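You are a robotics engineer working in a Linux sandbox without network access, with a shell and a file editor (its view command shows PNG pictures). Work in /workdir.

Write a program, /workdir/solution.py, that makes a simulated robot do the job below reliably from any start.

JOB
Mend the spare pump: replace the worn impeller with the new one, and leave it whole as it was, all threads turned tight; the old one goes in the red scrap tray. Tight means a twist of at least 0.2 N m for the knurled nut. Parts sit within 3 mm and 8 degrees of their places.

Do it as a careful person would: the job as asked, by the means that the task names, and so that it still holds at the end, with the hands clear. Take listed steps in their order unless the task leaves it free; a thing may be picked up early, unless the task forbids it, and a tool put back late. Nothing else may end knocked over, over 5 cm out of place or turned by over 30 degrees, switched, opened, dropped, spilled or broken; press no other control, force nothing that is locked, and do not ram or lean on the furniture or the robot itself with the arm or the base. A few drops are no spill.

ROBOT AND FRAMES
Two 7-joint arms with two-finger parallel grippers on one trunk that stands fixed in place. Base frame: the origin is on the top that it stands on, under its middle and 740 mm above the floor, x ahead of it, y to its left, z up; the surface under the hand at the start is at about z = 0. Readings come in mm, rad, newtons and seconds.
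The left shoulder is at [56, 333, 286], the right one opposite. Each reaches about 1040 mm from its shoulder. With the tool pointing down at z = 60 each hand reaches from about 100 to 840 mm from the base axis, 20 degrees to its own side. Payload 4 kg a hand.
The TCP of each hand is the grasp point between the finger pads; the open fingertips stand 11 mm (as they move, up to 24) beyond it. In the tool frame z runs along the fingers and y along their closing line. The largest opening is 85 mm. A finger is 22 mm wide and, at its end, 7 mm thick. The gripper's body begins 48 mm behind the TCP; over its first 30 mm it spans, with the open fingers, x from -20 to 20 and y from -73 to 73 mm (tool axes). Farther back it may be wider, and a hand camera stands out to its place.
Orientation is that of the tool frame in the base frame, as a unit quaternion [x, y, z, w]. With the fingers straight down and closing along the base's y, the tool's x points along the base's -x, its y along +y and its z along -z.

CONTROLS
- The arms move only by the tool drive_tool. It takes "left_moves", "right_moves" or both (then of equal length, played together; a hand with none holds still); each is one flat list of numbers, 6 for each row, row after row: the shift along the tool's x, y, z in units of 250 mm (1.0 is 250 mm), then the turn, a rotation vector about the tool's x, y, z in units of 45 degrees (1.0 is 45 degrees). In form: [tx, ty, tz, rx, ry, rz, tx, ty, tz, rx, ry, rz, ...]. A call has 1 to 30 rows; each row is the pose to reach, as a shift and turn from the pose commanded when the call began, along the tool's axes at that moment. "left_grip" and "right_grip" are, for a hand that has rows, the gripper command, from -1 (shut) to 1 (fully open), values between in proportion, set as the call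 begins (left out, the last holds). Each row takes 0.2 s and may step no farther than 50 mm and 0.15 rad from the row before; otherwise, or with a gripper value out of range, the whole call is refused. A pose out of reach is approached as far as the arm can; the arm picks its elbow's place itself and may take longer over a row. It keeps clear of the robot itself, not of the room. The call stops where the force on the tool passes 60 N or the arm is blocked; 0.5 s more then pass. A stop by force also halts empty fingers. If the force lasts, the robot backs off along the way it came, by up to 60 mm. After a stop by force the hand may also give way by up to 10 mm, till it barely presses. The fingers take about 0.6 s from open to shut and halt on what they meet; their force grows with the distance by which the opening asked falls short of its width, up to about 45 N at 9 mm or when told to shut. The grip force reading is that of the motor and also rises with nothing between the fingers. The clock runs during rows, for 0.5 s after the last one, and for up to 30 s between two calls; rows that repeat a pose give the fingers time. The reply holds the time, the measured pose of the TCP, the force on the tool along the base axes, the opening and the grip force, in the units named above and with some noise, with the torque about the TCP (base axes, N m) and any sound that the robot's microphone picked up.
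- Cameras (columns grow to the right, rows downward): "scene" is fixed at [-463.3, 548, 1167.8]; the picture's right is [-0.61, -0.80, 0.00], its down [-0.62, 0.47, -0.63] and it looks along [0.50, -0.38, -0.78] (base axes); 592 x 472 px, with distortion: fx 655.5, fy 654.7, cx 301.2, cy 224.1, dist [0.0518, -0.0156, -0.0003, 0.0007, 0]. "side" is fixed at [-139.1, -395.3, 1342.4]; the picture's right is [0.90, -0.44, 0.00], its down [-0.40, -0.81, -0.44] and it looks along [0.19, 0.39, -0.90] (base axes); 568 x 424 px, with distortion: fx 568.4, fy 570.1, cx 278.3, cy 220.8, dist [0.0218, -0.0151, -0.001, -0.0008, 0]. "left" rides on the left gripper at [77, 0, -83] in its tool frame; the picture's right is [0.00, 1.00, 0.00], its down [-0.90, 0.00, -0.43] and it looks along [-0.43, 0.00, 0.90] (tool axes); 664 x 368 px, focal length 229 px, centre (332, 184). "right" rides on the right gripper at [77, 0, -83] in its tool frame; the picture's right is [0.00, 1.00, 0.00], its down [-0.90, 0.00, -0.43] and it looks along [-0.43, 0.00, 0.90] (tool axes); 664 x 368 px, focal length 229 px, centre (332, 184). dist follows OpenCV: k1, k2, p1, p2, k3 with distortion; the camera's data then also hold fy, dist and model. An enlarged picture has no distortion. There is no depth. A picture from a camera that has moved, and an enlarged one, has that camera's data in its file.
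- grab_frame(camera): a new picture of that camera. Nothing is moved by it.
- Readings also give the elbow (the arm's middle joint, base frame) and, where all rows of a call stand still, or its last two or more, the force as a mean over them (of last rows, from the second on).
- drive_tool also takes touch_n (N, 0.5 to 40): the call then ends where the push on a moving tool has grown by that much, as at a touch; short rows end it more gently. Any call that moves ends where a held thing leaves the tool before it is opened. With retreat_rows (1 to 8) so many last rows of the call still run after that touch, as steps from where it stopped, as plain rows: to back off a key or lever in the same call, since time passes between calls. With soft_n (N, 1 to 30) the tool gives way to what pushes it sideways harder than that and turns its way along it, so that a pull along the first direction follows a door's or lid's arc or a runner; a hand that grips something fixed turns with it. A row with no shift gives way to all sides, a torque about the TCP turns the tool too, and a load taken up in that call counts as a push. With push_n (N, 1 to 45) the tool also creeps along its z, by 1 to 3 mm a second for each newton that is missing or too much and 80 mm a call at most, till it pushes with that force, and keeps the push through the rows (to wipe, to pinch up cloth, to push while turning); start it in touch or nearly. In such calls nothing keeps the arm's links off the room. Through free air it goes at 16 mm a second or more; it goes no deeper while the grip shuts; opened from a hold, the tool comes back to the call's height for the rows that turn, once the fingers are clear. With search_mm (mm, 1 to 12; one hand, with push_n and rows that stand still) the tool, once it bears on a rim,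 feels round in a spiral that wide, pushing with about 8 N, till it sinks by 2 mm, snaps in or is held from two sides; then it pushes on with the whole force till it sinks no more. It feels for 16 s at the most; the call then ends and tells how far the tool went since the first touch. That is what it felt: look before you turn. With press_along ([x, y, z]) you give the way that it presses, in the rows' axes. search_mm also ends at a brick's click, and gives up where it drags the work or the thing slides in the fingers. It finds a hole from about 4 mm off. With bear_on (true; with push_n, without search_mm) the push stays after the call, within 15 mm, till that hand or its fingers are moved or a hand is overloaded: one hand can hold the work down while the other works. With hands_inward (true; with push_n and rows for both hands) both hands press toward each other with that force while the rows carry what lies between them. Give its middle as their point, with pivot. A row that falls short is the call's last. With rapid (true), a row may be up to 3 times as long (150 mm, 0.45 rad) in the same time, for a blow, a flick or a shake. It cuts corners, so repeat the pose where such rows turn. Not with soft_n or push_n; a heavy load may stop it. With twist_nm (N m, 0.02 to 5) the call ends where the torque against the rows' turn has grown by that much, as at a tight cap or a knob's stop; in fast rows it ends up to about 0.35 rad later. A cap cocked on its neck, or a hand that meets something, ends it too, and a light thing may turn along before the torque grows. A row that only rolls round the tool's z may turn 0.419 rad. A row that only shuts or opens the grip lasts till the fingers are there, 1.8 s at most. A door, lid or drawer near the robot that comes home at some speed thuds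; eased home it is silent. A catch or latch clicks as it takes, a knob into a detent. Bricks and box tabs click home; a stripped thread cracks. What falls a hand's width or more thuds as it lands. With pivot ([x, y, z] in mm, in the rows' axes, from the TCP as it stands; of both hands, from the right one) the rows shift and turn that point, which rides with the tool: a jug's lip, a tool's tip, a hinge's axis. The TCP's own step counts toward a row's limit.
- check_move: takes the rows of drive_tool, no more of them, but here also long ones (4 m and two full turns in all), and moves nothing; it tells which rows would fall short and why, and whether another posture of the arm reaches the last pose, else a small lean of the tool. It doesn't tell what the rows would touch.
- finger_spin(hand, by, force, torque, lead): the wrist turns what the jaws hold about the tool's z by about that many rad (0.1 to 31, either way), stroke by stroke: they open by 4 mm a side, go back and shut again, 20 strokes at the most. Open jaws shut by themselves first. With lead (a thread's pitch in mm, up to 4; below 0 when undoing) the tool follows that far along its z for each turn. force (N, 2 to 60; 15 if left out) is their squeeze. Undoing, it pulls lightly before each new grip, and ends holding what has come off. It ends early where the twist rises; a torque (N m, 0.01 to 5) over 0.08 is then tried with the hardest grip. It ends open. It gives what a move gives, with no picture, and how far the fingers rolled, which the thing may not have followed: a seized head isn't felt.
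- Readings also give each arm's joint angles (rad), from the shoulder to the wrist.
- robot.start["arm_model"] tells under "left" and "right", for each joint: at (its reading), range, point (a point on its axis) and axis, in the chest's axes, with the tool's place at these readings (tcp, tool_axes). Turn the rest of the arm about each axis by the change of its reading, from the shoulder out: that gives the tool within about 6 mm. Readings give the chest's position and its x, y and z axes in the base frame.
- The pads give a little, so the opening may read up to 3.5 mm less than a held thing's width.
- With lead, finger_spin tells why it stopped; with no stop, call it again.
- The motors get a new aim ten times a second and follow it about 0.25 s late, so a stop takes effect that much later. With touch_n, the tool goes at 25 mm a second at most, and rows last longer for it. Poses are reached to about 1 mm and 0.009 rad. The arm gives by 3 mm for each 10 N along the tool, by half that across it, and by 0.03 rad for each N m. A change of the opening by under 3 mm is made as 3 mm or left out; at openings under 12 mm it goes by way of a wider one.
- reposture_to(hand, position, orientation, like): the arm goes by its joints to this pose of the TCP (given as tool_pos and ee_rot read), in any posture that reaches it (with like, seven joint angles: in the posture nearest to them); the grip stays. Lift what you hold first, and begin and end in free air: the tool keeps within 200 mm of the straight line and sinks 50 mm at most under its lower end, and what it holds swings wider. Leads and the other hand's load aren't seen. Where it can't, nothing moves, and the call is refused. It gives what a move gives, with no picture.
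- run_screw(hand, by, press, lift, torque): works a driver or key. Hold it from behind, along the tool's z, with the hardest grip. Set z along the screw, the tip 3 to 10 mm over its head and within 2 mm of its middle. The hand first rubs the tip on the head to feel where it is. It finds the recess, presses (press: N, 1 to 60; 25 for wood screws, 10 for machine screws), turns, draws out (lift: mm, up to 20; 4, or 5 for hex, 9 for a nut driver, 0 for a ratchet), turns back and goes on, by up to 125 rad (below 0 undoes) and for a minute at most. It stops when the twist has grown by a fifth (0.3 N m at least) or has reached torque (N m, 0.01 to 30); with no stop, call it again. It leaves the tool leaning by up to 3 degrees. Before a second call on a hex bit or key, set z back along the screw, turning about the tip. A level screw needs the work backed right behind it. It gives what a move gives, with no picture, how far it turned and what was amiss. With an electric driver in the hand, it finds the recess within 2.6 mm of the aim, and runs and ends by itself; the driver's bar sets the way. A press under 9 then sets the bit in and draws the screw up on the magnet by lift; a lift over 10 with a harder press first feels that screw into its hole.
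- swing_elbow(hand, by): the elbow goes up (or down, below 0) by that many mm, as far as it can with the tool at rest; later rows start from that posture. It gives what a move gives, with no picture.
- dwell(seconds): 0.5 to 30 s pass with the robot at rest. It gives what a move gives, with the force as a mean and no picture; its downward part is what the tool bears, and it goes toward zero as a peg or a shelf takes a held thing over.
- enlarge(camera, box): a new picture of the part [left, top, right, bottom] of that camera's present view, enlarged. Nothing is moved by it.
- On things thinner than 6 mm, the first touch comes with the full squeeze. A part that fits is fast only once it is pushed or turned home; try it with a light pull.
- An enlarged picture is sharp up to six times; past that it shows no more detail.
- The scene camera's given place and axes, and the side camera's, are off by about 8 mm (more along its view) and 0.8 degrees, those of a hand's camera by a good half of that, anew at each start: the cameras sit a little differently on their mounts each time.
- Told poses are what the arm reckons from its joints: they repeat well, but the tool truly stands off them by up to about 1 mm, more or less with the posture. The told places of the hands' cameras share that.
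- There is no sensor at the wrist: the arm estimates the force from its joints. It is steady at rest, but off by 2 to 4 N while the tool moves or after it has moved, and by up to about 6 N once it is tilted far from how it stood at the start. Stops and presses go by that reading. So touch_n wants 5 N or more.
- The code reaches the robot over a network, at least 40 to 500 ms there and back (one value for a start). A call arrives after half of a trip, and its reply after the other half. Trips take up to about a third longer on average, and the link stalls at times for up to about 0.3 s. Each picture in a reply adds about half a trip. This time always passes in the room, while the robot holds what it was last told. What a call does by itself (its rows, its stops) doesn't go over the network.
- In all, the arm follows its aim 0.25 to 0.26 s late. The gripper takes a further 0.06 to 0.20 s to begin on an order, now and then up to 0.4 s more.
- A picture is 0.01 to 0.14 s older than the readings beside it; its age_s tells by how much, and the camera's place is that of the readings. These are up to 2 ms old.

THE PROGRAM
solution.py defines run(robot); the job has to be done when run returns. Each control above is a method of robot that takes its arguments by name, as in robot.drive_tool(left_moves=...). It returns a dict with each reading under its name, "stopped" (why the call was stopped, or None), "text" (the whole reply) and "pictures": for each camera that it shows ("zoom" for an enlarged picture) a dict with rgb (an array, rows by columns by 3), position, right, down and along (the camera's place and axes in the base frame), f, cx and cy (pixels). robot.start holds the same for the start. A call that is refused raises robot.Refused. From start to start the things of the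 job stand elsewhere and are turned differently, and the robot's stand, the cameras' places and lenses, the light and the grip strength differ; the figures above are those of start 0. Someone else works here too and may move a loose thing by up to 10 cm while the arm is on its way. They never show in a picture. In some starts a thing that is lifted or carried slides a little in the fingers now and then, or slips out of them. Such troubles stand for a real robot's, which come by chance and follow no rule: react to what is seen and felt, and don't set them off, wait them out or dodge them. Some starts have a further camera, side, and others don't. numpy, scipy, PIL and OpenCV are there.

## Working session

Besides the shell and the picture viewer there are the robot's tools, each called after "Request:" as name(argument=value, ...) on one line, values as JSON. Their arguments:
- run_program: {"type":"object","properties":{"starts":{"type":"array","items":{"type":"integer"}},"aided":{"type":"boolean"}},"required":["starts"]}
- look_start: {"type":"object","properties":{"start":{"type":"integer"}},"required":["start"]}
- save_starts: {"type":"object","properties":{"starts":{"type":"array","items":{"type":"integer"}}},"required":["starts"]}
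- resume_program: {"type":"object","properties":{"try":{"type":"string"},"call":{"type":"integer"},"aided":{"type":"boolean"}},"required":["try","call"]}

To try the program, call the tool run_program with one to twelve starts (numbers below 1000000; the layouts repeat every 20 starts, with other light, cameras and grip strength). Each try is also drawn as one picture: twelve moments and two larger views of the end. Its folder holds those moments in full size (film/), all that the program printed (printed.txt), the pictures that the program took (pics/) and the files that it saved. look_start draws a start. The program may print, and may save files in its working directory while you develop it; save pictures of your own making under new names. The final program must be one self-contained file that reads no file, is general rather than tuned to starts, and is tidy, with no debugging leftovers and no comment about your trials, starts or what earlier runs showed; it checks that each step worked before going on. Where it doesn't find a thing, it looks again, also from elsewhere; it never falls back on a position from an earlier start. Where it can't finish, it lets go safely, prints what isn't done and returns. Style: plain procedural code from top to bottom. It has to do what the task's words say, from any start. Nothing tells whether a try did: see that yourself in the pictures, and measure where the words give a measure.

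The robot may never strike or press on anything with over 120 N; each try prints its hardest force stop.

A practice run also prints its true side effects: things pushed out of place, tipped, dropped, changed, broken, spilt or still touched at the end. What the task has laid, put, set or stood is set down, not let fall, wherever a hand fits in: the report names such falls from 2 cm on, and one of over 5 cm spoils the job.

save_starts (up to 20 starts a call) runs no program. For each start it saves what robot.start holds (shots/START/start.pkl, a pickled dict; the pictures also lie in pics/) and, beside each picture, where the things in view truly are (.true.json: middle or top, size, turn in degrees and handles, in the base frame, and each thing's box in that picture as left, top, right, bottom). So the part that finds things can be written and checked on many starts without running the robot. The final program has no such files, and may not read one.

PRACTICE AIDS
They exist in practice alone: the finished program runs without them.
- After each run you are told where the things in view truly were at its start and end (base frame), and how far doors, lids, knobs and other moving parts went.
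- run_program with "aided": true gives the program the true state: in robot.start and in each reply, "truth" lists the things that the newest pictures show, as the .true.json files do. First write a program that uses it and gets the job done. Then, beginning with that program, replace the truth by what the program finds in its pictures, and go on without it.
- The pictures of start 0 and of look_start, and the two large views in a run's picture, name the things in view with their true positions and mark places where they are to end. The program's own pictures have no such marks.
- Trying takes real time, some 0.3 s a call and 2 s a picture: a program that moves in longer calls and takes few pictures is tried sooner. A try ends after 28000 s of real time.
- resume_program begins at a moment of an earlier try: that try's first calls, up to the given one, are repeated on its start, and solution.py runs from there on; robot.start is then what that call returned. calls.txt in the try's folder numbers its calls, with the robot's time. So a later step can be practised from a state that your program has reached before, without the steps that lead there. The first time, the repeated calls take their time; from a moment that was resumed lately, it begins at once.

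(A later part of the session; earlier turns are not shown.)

```bash
cd /workdir; sed -n 330,760p dev/core.py
```

```text
    return np.array([picture['right'], picture['down'], picture['along']], float).T


def mounted(view, mount):
    at, axes = view.told
    view.at, view.axes = at + axes @ mount[:3], axes @ Rotation.from_rotvec(mount[3:]).as_matrix()
    return view


def project(view, points):
    local = (points - view.at) @ view.axes
    return view.centre + view.f * local[..., :2] / np.maximum(local[..., 2:], 1.0)


def on_level(view, pixel, z):
    ray = view.axes @ np.r_[(pixel - view.centre) / view.f, 1]
    return view.at + ray * (z - view.at[2]) / ray[2]


def sample(view, image, points):
    pixels = (project(view, points) - 0.5).astype(np.float32)
    return cv2.remap(image, pixels[..., 0], pixels[..., 1], cv2.INTER_LINEAR, borderMode=cv2.BORDER_REPLICATE)


def pixel_size(view, point):
    return np.linalg.norm(point[:3] - view.at) / view.f


def look(arm, pose=None, radius=0.0, height=0.0):
    """A picture of the hand's camera, enlarged to an upright cylinder at the pose."""
    p, R = measured(arm)
    lens, half, middle = arm.lens, arm.lens.size / 2, arm.lens.size / 2
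    if pose is not None:
        camera = mounted(Record(told=(p + R @ lens.at, R @ lens.axes), f=lens.f, centre=lens.centre), arm.mount)
        outline = placed(np.vstack([ring(radius, 0, 24), ring(radius, height, 24)]), pose)
        pixels = project(camera, outline[:, :3]).clip(0, lens.size)
        half = half * np.clip((np.ptp(pixels, axis=0) / lens.size).max(), 1 / 6, 1)
        middle = np.clip((pixels.min(0) + pixels.max(0)) / 2, half, lens.size - half)
    box = np.r_[middle - half, middle + half].round().astype(int).tolist()
    picture = arm.robot.enlarge(camera=arm.name, box=box)['pictures']['zoom']
    return make_view(picture, arm.mount, (p, R), reading(arm, 'grip_width'))


def make_view(picture, mount, tool, opening):
    view = Record(rgb=picture['rgb'], f=picture['f'], centre=np.array([picture['cx'], picture['cy']]),
                  told=(np.array(picture['position'], float), camera_axes(picture)), tool=tool, opening=opening)
    view.tone = cv2.GaussianBlur(np.sqrt(view.rgb.astype(np.float32) + 6), (0, 0), 0.9)
    return mounted(view, mount)


def visible(view, points):
    """Which points are in the picture and not behind a finger."""
    pixels = project(view, points)
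    seen = ((pixels > 2) & (pixels < np.array(view.rgb.shape[1::-1]) - 2)).all(-1)
    p, R = view.tool
    eye, ray = (view.at - p) @ R, (points - view.at) @ R
    for x in (11, 0, -11):
        at = eye + ray * np.clip((eye[0] - x) / np.maximum(-ray[..., :1], 1e-3), 0, 1)
        back, out = FINGERTIP + 1 - at[..., 2], np.abs(at[..., 1]) - view.opening / 2
        seen &= ~((np.abs(at[..., 0]) < 12) & (back > 0) & (out > -1) & (out < 9 + 0.6 * back))
    return seen


def outline(view, shape, pose):
    """The shape's edges. Of a tipped one, those rims and flanks of its solid that the view shows."""
    if shape.edges is not None:
        return shape.edges
    eye = ((view.at - pose[:3]) @ spun(pose[3]) - shape.origin) @ shape.turn
    top = max(high for _, _, high in shape.solid)
    circles = [(r, z) for r, *span in shape.solid for z in span] + [(shape.bore, 0), (shape.bore, top)]
    rims = np.vstack([ring(r, z, int(np.clip(4 * r, 30, 70))) for r, z in circles])
    aside = heading(np.arctan2(eye[1], eye[0]) + np.pi / 2)
    flanks = [[*(side * r * aside), z] for r, low, high in shape.solid for side in (-1, 1) for z in np.arange(low + 1, high, 1.5)]
    points = np.vstack([rims[:, :3], flanks])
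    tangents = np.vstack([np.cross([0, 0, 1], rims[:, 3:]), np.tile([0, 0, 1], (len(flanks), 1))])
    rays = (eye - points) / np.linalg.norm(eye)
    probes = points + np.geomspace(0.7, 40, 14)[:, None, None] * rays
    hidden = np.any([(apart(probes, (0, 0)) < r - 0.1) & (probes[..., 2] > low + 0.1) & (probes[..., 2] < high - 0.1)
                     for r, low, high in shape.solid], axis=(0, 1))
    normals = np.cross(tangents, rays) @ shape.turn.T * [1, 1, 0]
    size = np.linalg.norm(normals, axis=1, keepdims=True)
    return np.c_[points @ shape.turn.T + shape.origin, normals / (size + 1e-9)][~hidden & (size[:, 0] > 0.35)]


def edge_field(view, points, step):
    """Edges on a level grid: complex numbers up to size 1, at twice the angle of the normal."""
    blur = 0.6 * step / pixel_size(view, points.mean((0, 1)))
    top = sample(view, cv2.GaussianBlur(view.tone, (0, 0), blur), points)
    slope = (cv2.Scharr(top, -1, 0, 1) + 1j * cv2.Scharr(top, -1, 1, 0)) / 32
    field = (slope * slope).mean(2)
    return (field / (np.abs(field) + 0.015) * visible(view, points)).astype(np.complex64)


def search(views, shapes, guess, reach, turn=np.pi, heights=(0,), count=1):
    """Where, within reach and turn of the guess and at these heights over it, the edges of the
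    shapes match best. Gives (shape, pose) pairs, the likeliest first, and the step of the search."""
    step = max(shapes[0].step, pixel_size(views[0], guess), reach / 150)
    n, margin = int(reach / step) + 1, int(max(shape.radius for shape in shapes) / step) + 2

    @cache
    def field(k, layer):
        return edge_field(views[k], grid(guess, n + margin, step, guess[2] + layer * step), step)

    matches = []
    for shape, height in product(shapes, heights):
        span = min(turn, shape.period / 2)
        yaws = guess[3] + np.linspace(-span, span, 2 * int(np.ceil(span * shape.marks / step / 1.3)) + 1)
        scores = np.zeros((len(yaws), 2 * n + 1, 2 * n + 1), np.float32)
        for (score, yaw), (k, view) in product(zip(scores, yaws), enumerate(views)):
            edges = placed(outline(view, shape, [*guess[:3], yaw]), [0, 0, height, yaw])
            cells = np.round(edges[:, :3] / step).astype(int) + [margin, margin, 0]
            normals = ((edges[:, 3] - 1j * edges[:, 4]) ** 2 / len(edges)).astype(np.complex64)
            for (i, j, layer), normal in zip(cells, normals):
                score += (field(k, layer)[i:i + 2 * n + 1, j:j + 2 * n + 1] * normal).real
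        best, places = scores.max(0), grid(guess, n, step, guess[2] + height)
        for _ in range(count):
            i, j = np.unravel_index(best.argmax(), best.shape)
            matches.append((best[i, j], shape, np.array([*places[i, j], yaws[scores[:, i, j].argmax()]])))
            best[apart(places, places[i, j]) < shape.radius] = -np.inf
    return [match[1:] for match in sorted(matches, key=lambda match: -match[0])], step


def refine(view, shape, start, step, free_height=False):
    """Pull the pose onto the nearest edges."""
    pose, pixel, model = start, pixel_size(view, start), outline(view, shape, start)
    stiffness = np.array([0.01, 0.01, 0.05 if free_height else 100, 0.1 if shape.period else 1000])
    for window in (1.5 * step + 2 * pixel, step + 2 * pixel, 0.3 + 1.5 * pixel, 0.2 + 1.5 * pixel):
        seen = visible(view, placed(model, pose)[:, :3])
        if seen.mean() < 0.3:
            break
        edges = placed(model[seen], pose)
        offsets = np.linspace(-1.5, 1.5, 41)
        normals = edges[:, None, 3:]
        probes = edges[:, None, :3] + window * offsets[:, None] * normals
        slope = np.linalg.norm(sample(view, view.tone, probes + 0.7 * pixel * normals)
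                               - sample(view, view.tone, probes - 0.7 * pixel * normals), axis=2)
        peaks = np.pad(slope[:, 1:-1] * (slope[:, 1:-1] >= np.maximum(slope[:, :-2], slope[:, 2:])), ((0, 0), (1, 1)))
        chosen = np.arange(len(edges)), (np.sqrt(peaks) * np.exp(-offsets ** 2 / 2)).argmax(1)
        weight = peaks[chosen] / (peaks[chosen] + 0.2)
        rays = (probes[chosen] - view.at) / (probes[chosen][:, 2:] - view.at[2])

        def gaps(trial):
            moved = placed(model[seen], trial)
            return ((view.at + rays * (moved[:, 2:3] - view.at[2]) - moved[:, :3]) * moved[:, 3:]).sum(1)

        pose = least_squares(lambda trial: np.r_[gaps(trial) * weight, (trial - start) * stiffness],
                             pose, loss='cauchy', f_scale=window / 4).x
    return pose


def agreement(view, shape, pose, strict=False):
    """How well the picture's edges run along the shape's: 1 at best, about 0 by chance.
    If strict, edges that run close beside the shape's count against it."""
    edges = placed(outline(view, shape, pose), pose)
    seen = visible(view, edges[:, :3])
    if seen.mean() < 0.3:
        return 0.0
    step = max(shape.step, pixel_size(view, pose))
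    tone = cv2.GaussianBlur(view.tone, (0, 0), 0.6 * step / pixel_size(view, pose))
    at, normal = edges[seen, None, :3], step * edges[seen, None, 3:]

    def contrast(points, way):
        return ((sample(view, tone, points + way) - sample(view, tone, points - way)) ** 2).mean((1, 2))

    across, rival = contrast(at, normal), contrast(at, np.cross(normal, [0, 0, 1]))
    if strict:
        rival = rival / 2 + (contrast(at + 2.3 * normal, normal) + contrast(at - 2.3 * normal, normal)) / 4 + 0.015
    return ((across - rival) / (across + rival + 0.016)).mean()


def fit(view, shape, guess, reach, turn=np.pi, free_height=False):
    matches, step = search([view], [shape], guess, reach, turn)
    pose = refine(view, shape, matches[0][1], step, free_height)
    return pose, agreement(view, shape, pose)


def tint(rgb, wood):
    """Lightness, redness and yellowness against the bench top."""
    ratio = np.log((rgb + 8.0) / (wood + 8.0))
    return ratio.mean(-1), ratio[..., 0] - ratio[..., 1], ratio[..., 1] - ratio[..., 2]


def wood_colour(view):
    """The commonest colour under the camera."""
    points = grid(view.tool[0], 50, 5.0, 0.0)
    rgb = sample(view, cv2.blur(view.rgb, (3, 3)), points)[visible(view, points)][::7].astype(float)
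    hues = np.c_[tint(rgb, np.zeros(3))[1:]]
    alike = np.linalg.norm(hues[:, None] - hues, axis=2) < 0.07
    return np.median(rgb[alike[alike.sum(1).argmax()]], axis=0)


def tints_at(arm, view, points):
    return np.dstack(tint(sample(view, cv2.blur(view.rgb, (3, 3)), points), arm.wood))


def odd_colour(arm, view, part, shape, pose):
    """From 0, where a match has the part's colour, to 1."""
    radius, low, high = shape.solid[0]
    points = (ring(0.7 * radius, (low + high) / 2, 24)[:, :3] @ shape.turn.T + shape.origin) @ spun(pose[3]).T + pose[:3]
    colour = np.median(tints_at(arm, view, points[None]), axis=(0, 1))
    return min(np.linalg.norm((colour - colour.clip(*part.colour)) / [0.3, 0.06, 0.1]), 1)


def see_tray(arm, view, centre, reach):
    """The pose of the oblong that best covers what is red; dark things may hide a part of it."""
    points = grid(centre, int((reach + TRAY.radius) / CELL), CELL, 18.0)
    light, red, yellow = tint(sample(view, view.rgb, points), arm.wood)
    votes = np.where((red > 0.2) & (red > yellow), 1.0, -1.0 * (light > -0.6)) * visible(view, points)
    best, pose = 0.4, None
    for yaw in np.arange(0, np.pi, 0.1):
        gap = outside(grid((0, 0), 30, CELL, 0.0), TRAY, np.array([0, 0, 0, yaw]))
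        scores = [cv2.filter2D(image, -1, mask / mask.sum(), borderType=cv2.BORDER_CONSTANT)
                  for image, mask in ((votes, gap < 0), (votes.clip(0), (gap > 4) & (gap < 24)))]
        score = scores[0] - scores[1]
        if score.max() > best:
            best, pose = score.max(), np.array([*points[np.unravel_index(score.argmax(), score.shape)][:2], 0, yaw])
    return pose


def measure(arm, shape, guess, reach=6.0, turn=0.25, free_height=False):
    """The shape's pose from a close picture of the guessed place, or None if it isn't there."""
    view = look(arm, guess, shape.radius + reach, shape.height)
    pose, score = fit(view, shape, guess, reach, turn, free_height)
    return pose if score > GOOD_FIT else None


# ---------------------------------------------------------------- the bench

def outside(points, shape, pose):
    """Level distance from a thing's outline, below zero within it."""
    if shape is not PUMP and shape is not TRAY:
        return apart(points, pose) - shape.radius
    beyond = np.abs(relative(points, pose) - shape.middle) - shape.half_size
    return np.linalg.norm(beyond.clip(0), axis=-1) + beyond.max(-1).clip(None, 0)


def room(job, points, but=(), kept=False):
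    """Distance from the known things, and perhaps from the places kept for them."""
    gaps = [outside(points, thing.shape, pose) for thing in job.things if not any(thing is other for other in but)
            for pose in (thing.pose, thing.place if kept else None) if pose is not None]
    return np.min(gaps + [np.full(points.shape[:-1], 1000.0)], axis=0)


def near_wall(job, points):
    return job.pump.pose is not None and relative(points, job.pump.pose)[..., 0] > FAR_LIMIT


def robot_room(job, points):
    """Distance from the arms' feet and the post between them."""
    return np.min([apart(points, foot) for foot in [(0, 0)] + [arm.foot for arm in job.arms]], axis=0) - 55


def update_map(job, arm, view):
    """Note where the bench top is bare; right under the hand the new picture alone counts."""
    top = sample(view, cv2.GaussianBlur(view.rgb.astype(np.float32), (0, 0), 0.8), MAP)
    light, red, yellow = tint(top, arm.wood)
    slope = np.sqrt(sum(cv2.Scharr(np.log(top + 8), -1, i, 1 - i) ** 2 for i in (0, 1)).mean(2)) / 32
    marked = (np.hypot(red / 0.14, yellow / 0.25) > 1) | (slope > 0.08) | (light < -1.2)
    marked = binary_opening(binary_dilation(marked, iterations=1), np.ones((4, 4)))
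    seen = visible(view, MAP) & (apart(MAP, view.at) < 600)
    job.bare[seen & (apart(MAP, view.tool[0]) < 150)] = False
    job.checked |= apart(MAP, view.tool[0]) < 80
    job.bare |= seen & ~binary_dilation(marked, iterations=2)
    update_clearance(job)


def update_clearance(job):
    """Whatever is neither bare nor a known thing nor the robot's own ground may be tall."""
    job.bare |= room(job, MAP) < 35
    tall = binary_opening(~job.bare & (MAP[..., 0] > 130), np.ones((4, 4)))
    job.clearance = distance_transform_edt(~tall) * CELL


def clearance(job, points):
    cells = np.round((np.asarray(points)[..., :2] - MAP[0, 0, :2]) / CELL).astype(int)
    cells = cells.clip(0, np.array(job.clearance.shape) - 1)
    return job.clearance[cells[..., 0], cells[..., 1]]


def hand_room(job, p, yaw):
    """How far the gripper and its camera stay from tall things."""
    return min(clearance(job, p) - 75, clearance(job, p[:2] - 77 * heading(yaw)) - 35)


def direct_way(job, arm, goal):
    """The stops on a way to a (position, yaw) that passes all tall things by, or None.
    To keep a held part low, the way may have a bend."""
    def clear(*leg):
        return all(hand_room(job, p, yaw) >= least for p, yaw in way_points(arm, *leg, 30) if p[2] < HIGH_Z - 20)

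    start, middle = (arm.p, arm.yaw), (arm.p + goal[0]) / 2
    least = max(min([5] + [hand_room(job, *end) - 8 for end in (start, goal) if end[0][2] < HIGH_Z - 20]), -30)
    if clear(start, goal):
        return [goal]
    bends = [in_reach(arm, p, middle[2]) for p in grid(middle, 5, 35, 0).reshape(-1, 3) if arm.load]
    for p, turn in product(sorted(bends, key=lambda p: apart(p, arm.p) + apart(p, goal[0])), (0, 1.3, -1.3, 2.2, -2.2)):
        bend = (p, easy_yaw(arm, p) + turn)
        if robot_room(job, p) > 100 and hand_room(job, *bend) >= 5 and clear(start, bend) and clear(bend, goal):
            return [bend, goal]
    return None


def travel(job, arm, p, yaw=None, lean=0.0):
    """Go to a pose at carrying height or above, past or over whatever is in the way."""
    goal = np.array(p), easy_yaw(arm, p) if yaw is None else yaw
    if near_wall(job, p):
        raise Barred('the place is too near the wall')
    for other in job.arms:
        if other is not arm and not other.parked:
            park(other)
    if arm.p[2] < CARRY_Z - 5:
        go_to_height(arm, CARRY_Z)
    stops = direct_way(job, arm, goal)
    if stops is None:
        if arm.p[2] < HIGH_Z - 5:
            hop(arm, in_reach(arm, arm.p, HIGH_Z), arm.yaw, arm.lean)
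        stops = [(in_reach(arm, p, HIGH_Z), goal[1]), goal] if p[2] < HIGH_Z - 5 else [goal]
    for stop in stops:
        glide(arm, *stop, lean)


def park(arm):
    """Put the hand high up at its own side."""
    if arm.p[2] < CARRY_Z - 5:
        go_to_height(arm, CARRY_Z)
    if arm.p[2] < HIGH_Z - 5:
        hop(arm, in_reach(arm, arm.p, HIGH_Z), arm.yaw)
    for angle in (bearing(arm, arm.p), arm.side * np.pi / 3):
        hop(arm, [*(arm.foot + 210 * heading(angle)), 470], angle + np.pi)
    arm.parked = True


def overview(job, arm, p, yaw=None):
    """Look down on a place from high up."""
    travel(job, arm, in_reach(arm, p, HIGH_Z), yaw)
    view = look(arm)
    if arm.wood is None:
        arm.wood = wood_colour(view)
    update_map(job, arm, view)
    return view


def recognise(job, arm, thing, view, centre, reach):
    """Try the likeliest places in a wide picture, each with a close one."""
    shape = thing.shape
    if thing is job.tray:
        pose = see_tray(arm, view, centre, reach)
        thing.pose = thing.pose if pose is None else pose
        return pose is not None
    yaw = 0.0 if thing.pose is None else thing.pose[3]
    matches = search([view], [shape], np.array([*centre[:2], 0, yaw]), reach, count=12)[0]
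    guesses = [guess for _, guess in matches if room(job, guess, but=[thing, job.tray]) > 0 and not near_wall(job, guess)]
    for guess in guesses[:3]:
        close = look(arm, guess, shape.radius + 20, shape.height)
        pose, score = fit(close, shape, guess, 20, free_height=arm.pump is None)
        if score < SURE_FIT or abs(pose[2]) > 25:
            continue
        if thing is job.pump or odd_colour(arm, close, thing, tipped(shape, 0), pose) < 0.5:
            thing.pose = np.array([*pose[:2], 0, pose[3]])
            if thing is job.pump:
                face_motor(arm, view, thing.pose)
            update_clearance(job)
            return True
    return False


def face_motor(arm, view, pose):
    """Of the pump's three alike-looking turns, take the one that has the blue motor ahead."""
    yaws = pose[3] + PUMP.period * np.arange(3)
    pose[3] = min(yaws, key=lambda yaw: tints_at(arm, view, grid(pose[:2] + 125 * heading(yaw), 8, 2.5, 55)).sum())


def stations(job, thing):
    """Places to look at: a thing's last place, then all over the bench, the nearest first."""
    if job.pump.pose is None:
        return FIRST_STATIONS
    places = [job.pump.pose[:2] + (spun(job.pump.pose[3]) @ [x, y, 0])[:2]
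              for x in (100, -120, 300) for y in (240, -240, 0, 480, -480)]
    if thing.pose is None:
        return places
    return [thing.pose[:2].copy()] + sorted(places, key=lambda place: apart(place, thing.pose))


def find(job, thing):
    """Look for the pump, the tray or the new impeller from above."""
    for turn, p in product((0.0, 2.0), stations(job, thing)):
        arm = min(job.arms, key=lambda a: abs(apart(p, a.foot) - 400) + 150 * a.parked)
        try:
            view = overview(job, arm, p, easy_yaw(arm, p) + turn)
        except Barred:
            continue
        if recognise(job, arm, thing, look(arm, [*p, 0, 0], 170), p, 150) or recognise(job, arm, thing, view, p, 350):
            return
    raise Trouble(f'the {thing.name} is nowhere to be seen')


def is_taken(job, part, shape, pose):
    """Whether a match lies within the pump's casing, or its middle in or under another part.
    It may lie on a wide one."""
    if apart(pose, job.pump.pose) < 25 and pose[2] < shape.seat - 5:
        return True
    return any(radius > shape.bore and apart(pose, other.pose) < radius + 3
               and low - 25 < pose[2] + shape.height / 2 - other.pose[2] < high + (4 if radius > 20 else 15)
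               for other in job.parts if other is not part for radius, low, high in other.shape.solid)


def views_round(job, guess, radius, height, z):
    """Pictures of a place from three sides, with the TCP at the height z. Gives the arm and them."""
    arm = min(job.arms, key=lambda a: abs(apart(guess, a.foot) - 400) + 150 * a.parked + 1000 * (a.pump is None))
    views = []
    for yaw in easy_yaw(arm, guess) + np.array([0, 2.1, -2.1, 1.05, -1.05]):
        p = in_reach(arm, guess[:2] - 50 * heading(yaw), z)
        if len(views) < 3 and (z == HIGH_Z or hand_room(job, p, yaw) > -10):
            with suppress(Barred):
                (overview if z == HIGH_Z else travel)(job, arm, p, yaw)
                views.append(look(arm, guess, radius, height))
    return arm, views


def best_match(job, part, guess, reach, heights, z):
    """The score, attitude and pose that fit the part best round a guess, as seen from three sides."""
    def likeness(match, strict=False):
        oddness = np.median([odd_colour(arm, view, part, *match) for view in views])
        return np.mean([agreement(view, *match, strict) for view in views]) - 0.4 * oddness

    arm, views = views_round(job, guess, 1.15 * reach + part.kind.radius, max(heights) + part.kind.height, z)
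    if not views:
        return NO_MATCH
    shapes = [tipped(part.kind, tilt) for tilt in part.kind.tilts]
    matches, step = search(views, shapes, guess, reach, heights=heights, count=8)
    matches = sorted([match for match in matches if not is_taken(job, part, *match)], key=likeness)[-12:]
```

```bash
cd /workdir; sed -n 760,1110p dev/core.py
```

```text
    matches = sorted([match for match in matches if not is_taken(job, part, *match)], key=likeness)[-12:]
    fits = [(shape, np.mean([refine(view, shape, pose, step) for view in views], axis=0)) for shape, pose in matches]
    if not fits:
        return NO_MATCH
    best = max(fits, key=lambda match: likeness(match, strict=True))
    return likeness(best), *best


def inspect(job, part, p, reach, heights):
    """The best match round a place, from high up; if it is any good and the hand has room there,
    from close by, where its attitude shows."""
    far = best_match(job, part, np.array([*p[:2], 0, part.pose[3]]), reach, heights, HIGH_Z)
    if far[0] < 0.2:
        return NO_MATCH
    guess, patches = far[2], label(job.clearance == 0)[0]
    small = np.bincount(patches.ravel())[patches] * CELL ** 2 < 160 ** 2
    job.bare |= small & (apart(MAP, guess) < 200)  # the part itself and other low things
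    job.bare |= (apart(MAP, guess) < part.kind.radius + 25) & (far[0] > SURE_FIT)
    update_clearance(job)
    heights = [height for height in range(-4, 5, 2) if guess[2] + height > -1]
    near = best_match(job, part, np.array([*guess[:3], part.pose[3]]), 10, heights, CARRY_Z + guess[2] / 2)
    return far if near is NO_MATCH and far[0] > SURE_FIT else near


def locate(job, part):
    """Find a part that has fallen or was moved, however it lies, on the bench or on the pump."""
    places = [(p, 125, [0]) for p in stations(job, part)]
    near = apart(part.pose, job.pump.pose) < 200
    places.insert(1 if near else 5, (job.pump.pose, 75, np.arange(4, 73, 4)))
    best = NO_MATCH
    for count, place in enumerate(places):
        best = max(best, inspect(job, part, *place), key=itemgetter(0))
        if best[0] > (SURE_FIT if near and not count else GOOD_FIT + 0.1):
            break
    if best[0] < GOOD_FIT:
        raise Trouble(f'the {part.name} is nowhere to be seen')
    if apart(best[2], part.pose) > 15:
        part.misses = []
    part.shape, part.pose = best[1] if best[1].tilt else part.kind, best[2]
    job.checked[:] = False
    update_clearance(job)


def free_place(job, part, grips, allowed=True):
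    """A place on the bench for the part, in reach of all these grips and, unless a held part
    blocks the view, seen from right above to be bare."""
    shape, pump = part.shape, job.pump.pose
    usable = (apart(MAP, pump) < 600) & (robot_room(job, MAP) > 100) & (MAP[..., 0] > 140) & ~near_wall(job, MAP)
    usable &= allowed
    for arm, lean in grips:
        usable &= reaches(arm, MAP, shape.hold - 15, lean) & (apart(MAP, arm.foot) < 650)
    for _ in range(10):
        gap = room(job, MAP, but=[part], kept=True) - max(shape.radius, 30)
        way = np.min([clearance(job, pump[:3] + share * (MAP - pump[:3])) for share in np.linspace(0.2, 1, 9)], axis=0)
        cost = (apart(MAP, pump) + 3 * np.maximum(120 - job.clearance, 0) + 3 * np.maximum(95 - way, 0)
                + 6 * np.maximum(40 - gap, 0) + sum(np.maximum(300 - apart(MAP, arm.foot), 0) for arm, _ in grips))
        cost[~usable | (gap < 12) | (job.clearance < max(shape.radius + 15, 65))] = np.inf
        best = np.unravel_index(cost.argmin(), cost.shape)
        if np.isinf(cost[best]):
            break
        if job.checked[best] or any(arm.load for arm in job.arms):
            return np.array([*MAP[best], 0])
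        overview(job, grips[0][0], MAP[best])
        job.checked[best] = True
    raise Barred(f'there is no free place for the {part.name}')


# ---------------------------------------------------------------- finding the work

def survey(job):
    for arm in job.arms:
        set_fingers(arm, 85)
        go(arm, [360, arm.side * np.clip(arm.side * arm.p[1], 150, 450), 400])
        park(arm)
    wanted = [job.pump, job.tray, job.new]
    for arm, station in zip(job.arms, FIRST_STATIONS):
        view = overview(job, arm, station, np.pi)
        for thing in wanted:
            if thing.pose is None:
                recognise(job, arm, thing, view, station, 350)
    for thing in wanted:
        if thing.pose is None:
            find(job, thing)


def calibrate(job, arm):
    """Find how the hand's camera sits, and the pump by this arm's reckoning, from the three nuts
    as seen at several turns and heights of the hand."""
    prior = np.array([4, 4, 8, 0.008, 0.008, 0.008]) / 0.15
    state, sights = np.r_[np.zeros(6), job.pump.pose], []

    def misfit(trial):
        gaps = [on_level(mounted(view, trial[:6]), pixel, NUT.seat + NUT.height)[:2] - stud_pose(trial[6:], k)[:2]
                for view, k, pixel in sights]
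        return np.r_[np.ravel(gaps), trial[:6] / prior, trial[8]]

    overview(job, arm, job.pump.pose)
    for stud, z, turn in ((None, 210, 0), (None, 210, 2.1), (None, 210, -2.1), (None, 125, -2.1), (None, 125, 2.1),
                          (0, 125, 0), (1, 125, 0), (2, 125, 0)):
        over = state[6:] if stud is None else stud_pose(state[6:], stud)
        if not reaches(arm, over, z):
            continue
        try:
            hop(arm, [*over[:2], z], easy_yaw(arm, over) + turn)
        except Barred:
            continue
        view = look(arm, np.array([*state[6:8], NUT.seat, 0]), 72 if sights else 95, NUT.height)
        for k in range(3):
            pose, score = fit(view, NUT, stud_pose(state[6:], k), 25 if len(sights) < 6 else 10)
            if score > GOOD_FIT:
                sights.append((view, k, project(view, pose[:3] + [0, 0, NUT.height])))
        state = least_squares(misfit, state, loss='soft_l1', f_scale=0.3, x_scale='jac').x
        arm.mount = state[:6]
    if len(sights) >= 7 and np.percentile(np.abs(misfit(state)), 75) < 0.6:
        arm.pump = state[6:]
    else:
        arm.mount = np.zeros(6)


def locate_work(job):
    survey(job)
    for arm in job.arms[::-1]:
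        calibrate(job, arm)
    ready = [arm for arm in job.arms if arm.pump is not None]
    if not ready:
        raise Trouble('the pump could not be measured')
    job.pump.pose = ready[0].pump.copy()
    for part in job.nuts + [job.cover, job.plate, job.worn]:
        part.pose = home(job.pump.pose, part)
    find(job, job.tray)
    for part in [job.cover, job.plate] + job.nuts:
        part.place = free_place(job, part, grips_at(job, part.shape, part.pose, upright=True)[:1])


def home(pump, part):
    """The part's pose in the pump."""
    if part.shape is NUT:
        return stud_pose(pump, part.stud)
    return np.array([*pump[:2], part.shape.seat, pump[3]])


# ---------------------------------------------------------------- handling parts

def grips_at(job, shape, pose, upright=False):
    """The (arm, lean) pairs that can hold a part at this pose, the handiest first."""
    arms = sorted(job.arms, key=lambda arm: abs(apart(pose, arm.foot) - 400) + 300 * arm.parked)
    return [(arm, lean) for lean in LEANS[:1 if upright else None] for arm in arms
            if reaches(arm, pose, pose[2] + shape.hold, lean) and (arm.pump is not None or not upright)]


def grip_point(shape, pose, yaw, lean):
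    """Where the TCP goes, so that the ends of the pads take the part. Wide open fingers are shorter."""
    lift = shape.hold - 19 + 11 * abs(np.sin(lean))
    return pose[:3] + [0, 0, lift] - (19 if shape.width < 40 else 8) * tool_axes(yaw, lean)[:, 2]


def carry_height(shape, pose):
    return max(CARRY_Z, pose[2] + shape.hold + 45)


def crowding(job, arm, part, pose, yaw):
    """The cost of going down at this yaw: little room for fingers or camera, or a miss there before."""
    across = np.outer([-1, 1], [*heading(yaw + np.pi / 2), 0])
    fingers = pose[:3] + np.vstack([across * (part.shape.opening / 2 + out) for out in (8, 30)])
    camera = pose[:3] - [*(85 * heading(yaw)), 0]
    cost = np.maximum(70 - min(clearance(job, camera), robot_room(job, camera)), 0)
    cost += np.maximum(40 - np.minimum(clearance(job, fingers), robot_room(job, fingers)), 0).sum()
    if pose[2] < 25:
        cost += np.maximum(20 - room(job, fingers, but=[part, job.tray]), 0).sum()
    if part.shape is not NUT and not arm.load:  # so that it can go back turned as it was
        cost += 100 * (abs(wrap(yaw - pose[3] + job.pump.pose[3] - easy_yaw(arm, job.pump.pose))) > 2.4)
    return cost + 1000 * sum(abs(wrap(yaw - missed, np.pi)) < 0.5 for missed in part.misses)


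def handy_yaws(job, arm, part, pose, lean):
    """The yaws at which to grip a part or set it down, the best first."""
    best, turns, weight = easy_yaw(arm, pose), np.arange(-6, 7) * 0.45, 8
    if part.shape.tilt and part.shape.period:
        best, turns, weight = pose[3] + np.pi * (lean < 0), np.arange(-2, 3) * 0.65, 250
    elif lean and not part.shape.tilt:
        turns = [0]
    elif part.shape is COVER and not arm.load:
        turns = wrap(pose[3] + STUD_ANGLES - best)  # the camera then sees two of its three ears
    return best + np.array(sorted(turns, key=lambda turn: crowding(job, arm, part, pose, best + turn) + weight * abs(turn)))


def hover(job, arm, part, pose, lean=0.0, yaws=None):
    """Go to carrying height over a pose, at the first of the yaws that is in reach."""
    for yaw in handy_yaws(job, arm, part, pose, lean) if yaws is None else yaws:
        if abs(wrap(yaw - easy_yaw(arm, pose))) > 2.9:
            continue
        p = grip_point(part.shape, pose, yaw, lean)
        with suppress(Barred):
            travel(job, arm, [*p[:2], carry_height(part.shape, pose)], yaw, lean)
            if can_move(arm, p - arm.p):
                return True
    return False


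def grip(job, arm, part, lean, yaws=None):
    """Look at the part, go down and shut the fingers on it. False if it was not where it should be."""
    shape = part.shape
    if not hover(job, arm, part, part.pose, lean, yaws):
        raise Barred(f'the {arm.name} hand has no way to the {part.name}')
    set_fingers(arm, shape.opening)
    pose = measure(arm, shape, part.pose, 20, 0.4 if shape.tilt else np.pi)
    part.misses.append(arm.yaw)
    if pose is None:
        if in_pump(part) and len(part.misses) % 3:
            return False
        raise Lost(f'the {part.name} is not where it was')
    part.pose, p = pose, grip_point(shape, pose, arm.yaw, lean)
    settle(arm, [*p[:2], carry_height(shape, pose)], within=1.5)
    pose = measure(arm, shape, pose) if go(arm, p, touch_n=10) else None
    if pose is None and shape.tilt and arm.p[2] < p[2] + 8:
        pose = part.pose
    if pose is not None:
        part.pose = pose
        settle(arm, grip_point(shape, pose, arm.yaw, lean), within=0.6)
        set_fingers(arm, 0)
        note_offset(arm, pose)
        if holds(arm, part) and (not shape.tilt or go_to_height(arm, arm.p[2] + 15, touch_n=15)):
            arm.load, part.misses = part, []
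            return True
        set_fingers(arm, shape.opening)
    go_to_height(arm, carry_height(shape, part.pose))
    return False


def note_offset(arm, pose):
    yaw = measured_yaw(arm)
    arm.offset = np.array([*((pose[:3] - measured(arm)[0]) @ spun(yaw)), pose[3] - yaw])


def load_pose(arm):
    yaw = measured_yaw(arm)
    return np.array([*(measured(arm)[0] + spun(yaw) @ arm.offset[:3]), arm.offset[3] + yaw])


def look_at_load(arm):
    """Measure how the part sits in the fingers now; it may have slid down."""
    part, guess = arm.load, load_pose(arm)
    view = look(arm, guess, part.shape.radius + 8, part.shape.height)
    pose, score = fit(view, part.shape, guess, 8, 0.25, free_height=True)
    for slide in (5, 10):
        slid = fit(view, part.shape, guess - [0, 0, slide, 0], 8, 0.25, free_height=True)
        pose, score = slid if slid[1] > score + 0.15 else (pose, score)
    if abs(pose[2] - guess[2]) < 3:
        pose, score = fit(view, part.shape, guess, 8, 0.25)
    if score > GOOD_FIT and abs(pose[2] - guess[2]) < 15:
        note_offset(arm, pose)


def tcp_for(arm, pose, z):
    """Where the TCP goes to bring the held part over the pose, with its underside at z."""
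    return np.array([*pose[:2], z]) - spun(arm.yaw) @ arm.offset[:3]


def lower(arm, pose, near):
    """Bring the held part down till it touches, slowly from the height near on. Gives its height."""
    if go(arm, tcp_for(arm, pose, near), touch_n=10):
        go(arm, tcp_for(arm, pose, pose[2] - 5), step=2.0, touch_n=6)
    if load_pose(arm)[2] > pose[2] + 2.5:
        look_at_load(arm)
    return load_pose(arm)[2]


def let_go(arm):
    part = arm.load
    part.pose = load_pose(arm)
    set_fingers(arm, part.shape.opening)
    go_to_height(arm, CARRY_Z)


def set_down(job, arm, place):
    """Stand the held part on the bench or in the tray."""
    part = arm.load
    if not hover(job, arm, part, place, arm.lean):
        raise Trouble(f'the {arm.name} hand has no way to put the {part.name} down')
    look_at_load(arm)
    if abs(lower(arm, place, place[2] + 10) - place[2]) > 4.5:
        go_to_height(arm, CARRY_Z)
        return False
    let_go(arm)
    part.pose[2] = place[2]
    return True


def put_aside(job, arm, place=None, grips=None):
    """Stand the held part at the place, or else at a free one that these grips reach."""
    part = arm.load
    for _ in range(4):
        if place is None:
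            place = free_place(job, part, grips or [(arm, arm.lean)])
        if set_down(job, arm, place):
            return
        job.bare[apart(MAP, place) < part.shape.radius] = False
        update_clearance(job)
        place = None
    raise Trouble(f'the {part.name} could not be put down')


def best_lane(job, part, arm, points, lean):
    """The room for a hand that leans this far over the points, and the yaw at which it has most."""
    yaws, rooms = np.arange(16) * np.pi / 8, []
    lengths = np.arange(60, 360, 50) if lean > 0.6 else np.array([60] if lean > -0.4 else [-60, -110])
    for yaw in yaws:
        back = np.array([*heading(yaw), 0])
        wrist = points + back * (WRIST_TO_TCP + FINGERTIP) * np.sin(lean)
        distance = apart(wrist, arm.foot)
        handy = (distance > 240) & (distance < 620) & ((wrist[..., :2] - arm.foot) @ heading(yaw) < 0.2 * distance)
        lane = points[..., None, :] + lengths[:, None] * back
        gaps = np.min([clearance(job, lane), room(job, lane, but=[part]), robot_room(job, lane)], axis=(0, -1))
        rooms.append(handy * np.minimum(gaps, clearance(job, wrist)))
    return np.max(rooms, axis=0), yaws[np.argmax(rooms, axis=0)]


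def rise_upright(arm, z):
    go_to_height(arm, z)
    arm.lean = 0.0
    go(arm, arm.p)


def set_down_leaning(job, arm, place, lean):
    """Bring the held part down on the bench with the hand leaning this far, and draw the hand back."""
    part = arm.load
    rise_upright(arm, carry_height(part.shape, part.pose))
    travel(job, arm, [*place[:2], arm.p[2]], best_lane(job, part, arm, place[:3], lean)[1])
    arm.lean = lean
    along = tool_axes(arm.yaw, lean)[:, 2]
    behind = place[:3] - 15 * along
    if go(arm, behind + [0, 0, 100], touch_n=20) and go(arm, behind + [0, 0, part.shape.height + 10], touch_n=12):
        go(arm, behind, step=2.0, touch_n=7)
    part.pose = place
    set_fingers(arm, part.shape.opening)
    go(arm, arm.p - 45 * along, touch_n=15)
    rise_upright(arm, CARRY_Z)


def turn_up(job, part):
    """Grip a tipped part across its tilt and stand it on the bench, by up to a quarter turn nearer
    to upright. An upturned plate would fall back from that: it is set down as it is and taken
    again with the hand leaning the other way. A hand without room for the quarter turn comes
    from the other side, turns the part less, and leaves it where both hands reach."""
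    tilt = part.shape.tilt
    forward = [TIP_LEAN] + [LEAST_LEAN] * (part.kind is PLATE and tilt > 3) + [min(TIP_LEAN + tilt, MOST_LEAN)]
    backward = [-TIP_LEAN, max(-TIP_LEAN - tilt, LEAST_LEAN)]
    for leans, (arm, _) in product((forward, backward), grips_at(job, part.shape, part.pose, upright=True)):
        lanes = np.min([best_lane(job, part, arm, MAP, lean)[0] for lean in leans[1:]], axis=0)
        takers = job.arms if leans is backward and tilt > 1 else [arm]
        try:
```

```bash
cd /workdir; sed -n 1110,1400p dev/core.py
```

```text
        try:
            place = free_place(job, part, [(taker, 0.0) for taker in takers], lanes > 55)
            grip(job, arm, part, leans[0])
        except Barred:
            continue
        if arm.load and len(leans) == 3:
            set_down_leaning(job, arm, place, leans[0])
            grip(job, arm, part, leans[1], [best_lane(job, part, arm, place[:3], leans[1])[1]])
        if arm.load:
            set_down_leaning(job, arm, place, leans[-1])
        return
    raise Trouble(f'the {part.name} lies tipped where no hand can turn it up')


def recover(job, part):
    """Find a lost part again and stand it upright."""
    for _ in range(10):
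        for arm in job.arms:
            if not arm.parked:
                set_fingers(arm, part.shape.opening)
        locate(job, part)
        if not part.shape.tilt:
            return
        with suppress(Lost):
            turn_up(job, part)
    raise Trouble(f'the {part.name} could not be stood upright')


def pick_up(job, part, goal, upright):
    """Grip the part with a hand that also reaches the goal, handing it over by way of the bench
    if need be. Gives that arm."""
    for _ in range(8):
        here, there = grips_at(job, part.shape, part.pose, in_pump(part)), grips_at(job, part.shape, goal, upright)
        if not here or not there:
            raise Trouble(f'the {part.name} or its place is out of reach')
        both = [pair for pair in here if any(pair[0] is arm and pair[1] == lean for arm, lean in there)]
        arm, lean = (both or here)[0]
        place = None if both else free_place(job, part, [here[0], there[0]])
        if grip(job, arm, part, lean):
            if both:
                return arm
            put_aside(job, arm, place, [here[0], there[0]])
    raise Trouble(f'the {part.name} could not be picked up')


def in_pump(part):
    return part.pose[2] > part.shape.seat - 10


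def take_off(job, part):
    """Take a part off the pump and stand it on the bench."""
    for _ in range(9):
        if not in_pump(part):
            part.place = None
            return
        grips = grips_at(job, part.shape, part.pose, upright=True)[:1]
        if not grips:
            raise Trouble(f'the {part.name} is out of reach')
        arm = grips[0][0]
        if (part.place is None or not reaches(arm, part.place, part.shape.hold - 15)
                or room(job, part.place, but=[part]) < part.shape.radius + 10):
            part.place = free_place(job, part, grips)
        try:
            if grip(job, arm, part, 0.0):
                if part.shape is NUT and apart(part.pose, home(arm.pump, part)) < 5:
                    unscrew(arm, part)
                put_aside(job, arm, part.place)
        except Lost:
            recover(job, part)
    raise Trouble(f'the {part.name} could not be taken off')


def lay_in_tray(job, arm):
    """Carry the held part over the tray, following that if it has been moved, and set it down there."""
    tray, floor = job.tray, np.array([0, 0, TRAY_FLOOR, 0])
    for _ in range(3):
        before = tray.pose
        hover(job, arm, arm.load, before + floor, arm.lean)
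        if not recognise(job, arm, tray, look(arm), before, 120):
            return False
        if apart(before, tray.pose) < 30:
            return set_down(job, arm, (before + tray.pose) / 2 + floor)
    return False


def scrap(job, part):
    """Lay a part in the tray."""
    for _ in range(8):
        try:
            arm = pick_up(job, part, job.tray.pose + [0, 0, TRAY_FLOOR, 0], upright=False)
            laid = lay_in_tray(job, arm) and measure(arm, part.shape, part.pose) is not None
            if arm.load:
                put_aside(job, arm)
            find(job, job.tray)
            if laid and outside(part.pose, TRAY, job.tray.pose) < 8 - part.shape.radius:
                return
        except Lost:
            recover(job, part)
    raise Trouble(f'the {part.name} could not be laid in the tray')


def insert(job, arm, part):
    """Lower the held part into its place in the pump. False if it doesn't go home."""
    shape, goal = part.shape, home(arm.pump, part)
    goal[2] += THREAD * (shape is NUT)
    yaws = None
    if shape is not NUT:
        yaws = goal[3] - arm.offset[3] + (shape.period or 0.5) * np.array([0, 1, -1, 2])
    if shape is IMPELLER:
        yaws = sorted(yaws, key=lambda yaw: abs(wrap(yaw - easy_yaw(arm, goal))))
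    if not hover(job, arm, part, goal, yaws=yaws):
        return False
    for _ in range(3):
        look_at_load(arm)
        go(arm, tcp_for(arm, goal, shape.entry + 6), touch_n=10)
        look_at_load(arm)
        turn = wrap(goal[3] - load_pose(arm)[3], shape.period) if shape.period else 0.0
        if abs(turn) > 0.005:
            go(arm, arm.p, arm.yaw + turn)
        settle(arm, tcp_for(arm, goal, shape.entry))
        if lower(arm, goal, shape.entry - 1) > goal[2] + 2.5:
            drive(arm, np.zeros(3), np.zeros(3), 3, push_n=10, search_mm=4)
        if load_pose(arm)[2] < goal[2] + 2.5:
            return True
        go_to_height(arm, CARRY_Z)
    return False


def put_in(job, part):
    """Fetch a part from the bench and put it in its place in the pump; gives the arm that did it."""
    for _ in range(8):
        try:
            arm = pick_up(job, part, home(job.pump.pose, part), upright=True)
            if not insert(job, arm, part):
                put_aside(job, arm)
                continue
            let_go(arm)
            goal = home(arm.pump, part)
            pose = measure(arm, part.shape, part.pose, free_height=True)
            if pose is not None and apart(pose, goal) < 2.5:
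                return arm
        except Lost:
            recover(job, part)
    raise Trouble(f'the {part.name} could not be put in')


# ---------------------------------------------------------------- the nuts

def stroke_ends(arm):
    """The yaws between which the hand can turn here."""
    return [arm.yaw + next((sign * turn for turn in (2.5, 2.0, 1.5, 1.0, 0.5) if can_move(arm, (0, 0, 0), sign * turn)), 0)
            for sign in (-1, 1)]


def regrip(arm, nut, yaw, z):
    """Turn the open hand back and take the nut again, its underside being at z."""
    roll(arm, yaw)
    settle(arm, np.array([*nut.pose[:2], z + NUT.hold]), within=0.8)
    set_fingers(arm, 0)
    if not holds(arm, nut):
        raise Lost('the nut is not on its stud')


def unscrew(arm, nut):
    """Turn the gripped nut stroke by stroke till it follows a light pull."""
    low, high = stroke_ends(arm)
    middle, turned = arm.yaw, 0.0
    while turned < 80 and high - low > 0.9:
        rise = (high - arm.yaw) / (2 * np.pi) * PITCH
        turned += max(roll(arm, high, rise), 0.5)
        if turned > 25:
            before, z = arm.p[2], measured(arm)[0][2]
            go_to_height(arm, before + 4, step=2.0)
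            if measured(arm)[0][2] - z > 2.8:
                arm.load = nut
                note_offset(arm, np.array([*measured(arm)[0] - [0, 0, NUT.hold], 0]))
                go_to_height(arm, CARRY_Z)
                roll(arm, middle)
                return
            go_to_height(arm, before)
        set_fingers(arm, NUT.opening)
        regrip(arm, nut, low, NUT.seat + min(turned / (2 * np.pi) * PITCH, THREAD))
    raise Trouble('a nut does not come off')


def screw_down(arm, nut):
    """Turn a nut down its thread, then on till it meets the twist with three fresh grips in a row.
    False if it isn't down and tight then."""
    nut.pose = home(arm.pump, nut)
    settle(arm, np.array([*nut.pose[:2], CARRY_Z]), within=1.5)
    if not go(arm, nut.pose[:3] + [0, 0, THREAD + NUT.hold], touch_n=10):
        return False
    low, high = stroke_ends(arm)
    whole, turned, firm = 2 * np.pi * THREAD / PITCH, 0.0, 0
    for _ in range(40):
        seated = turned > whole
        start, end = (low + high) / 2 + np.array([0.7, -0.5]) if seated else (high, low)
        regrip(arm, nut, start, NUT.seat + THREAD * max(1 - turned / whole, 0))
        turned -= roll(arm, end, (end - start) / whole * THREAD, twist_nm=TIGHT if seated else 0.45)
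        firm = firm + 1 if seated and arm.reply['stopped'] else 0
        if firm:  # a stop backs off a little
            roll(arm, arm.yaw - 0.35)
        set_fingers(arm, NUT.opening)
        if firm == 3 or turned > whole + 20:
            break
    go_to_height(arm, CARRY_Z)
    pose = measure(arm, NUT, nut.pose, free_height=True)
    return firm == 3 and pose is not None and pose[2] < NUT.seat + 3.5


def fasten(job, nut):
    """Put a nut on its stud and tighten it; one that jams or doesn't take is put on afresh."""
    for _ in range(3):
        arm = put_in(job, nut)
        try:
            if screw_down(arm, nut):
                return
        except Lost:
            recover(job, nut)
        take_off(job, nut)
    raise Trouble('a nut could not be turned tight')


# ---------------------------------------------------------------- the job

def make_job(robot):
    """A thing's shape is its kind as it lies now; its place is the spot kept for it on the bench;
    misses are the yaws of the grips that failed in a row."""
    def thing(name, shape, colour=None, stud=None):
        return Record(name=name, kind=shape, shape=shape, colour=colour, stud=stud, pose=None, place=None, misses=[])

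    job = Record(robot=robot, arms=[make_arm(robot, name) for name in ('left', 'right')],
                 pump=thing('pump', PUMP), tray=thing('scrap tray', TRAY),
                 cover=thing('pump cover', COVER, GREY), plate=thing('wear plate', PLATE, WHITE),
                 worn=thing('worn impeller', IMPELLER, BROWN), new=thing('new impeller', IMPELLER, BRASS),
                 nuts=[thing('knurled nut', NUT, BRASS, k) for k in range(3)],
                 bare=np.zeros(MAP.shape[:2], bool), checked=np.zeros(MAP.shape[:2], bool),
                 clearance=np.zeros(MAP.shape[:2]))
    job.parts = [job.cover, job.plate, job.worn, job.new] + job.nuts
    job.things = [job.pump, job.tray] + job.parts
    return job


def mend(job, to_do):
    locate_work(job)
    for part in job.nuts + [job.cover, job.plate]:
        take_off(job, part)
    to_do.pop(0)
    scrap(job, job.worn)
    to_do.pop(0)
    put_in(job, job.new)
    to_do.pop(0)
    put_in(job, job.plate)
    put_in(job, job.cover)
    to_do.pop(0)
    for nut in job.nuts:
        fasten(job, nut)
    to_do.pop(0)


def clear_hands(job):
    """Set down whatever is still held and take the hands away."""
    for arm in job.arms:
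        try:
            if arm.load:
                put_aside(job, arm)
            if not arm.parked:
                set_fingers(arm, max(reading(arm, 'grip_width'), 40))
                park(arm)
        except (Trouble, job.robot.Refused) as trouble:
            print(f'The {arm.name} hand could not be cleared: {trouble}')


def run(robot):
    job = make_job(robot)
    to_do = ['open the pump', 'scrap the worn impeller', 'put in the new impeller',
             'put back the wear plate and the cover', 'tighten the nuts']
    try:
        mend(job, to_do)
    except (Trouble, robot.Refused) as trouble:
        print(f'Stopped: {trouble}')
    clear_hands(job)
    print('Not done: ' + '; '.join(to_do) if to_do else 'The pump is mended.')
```

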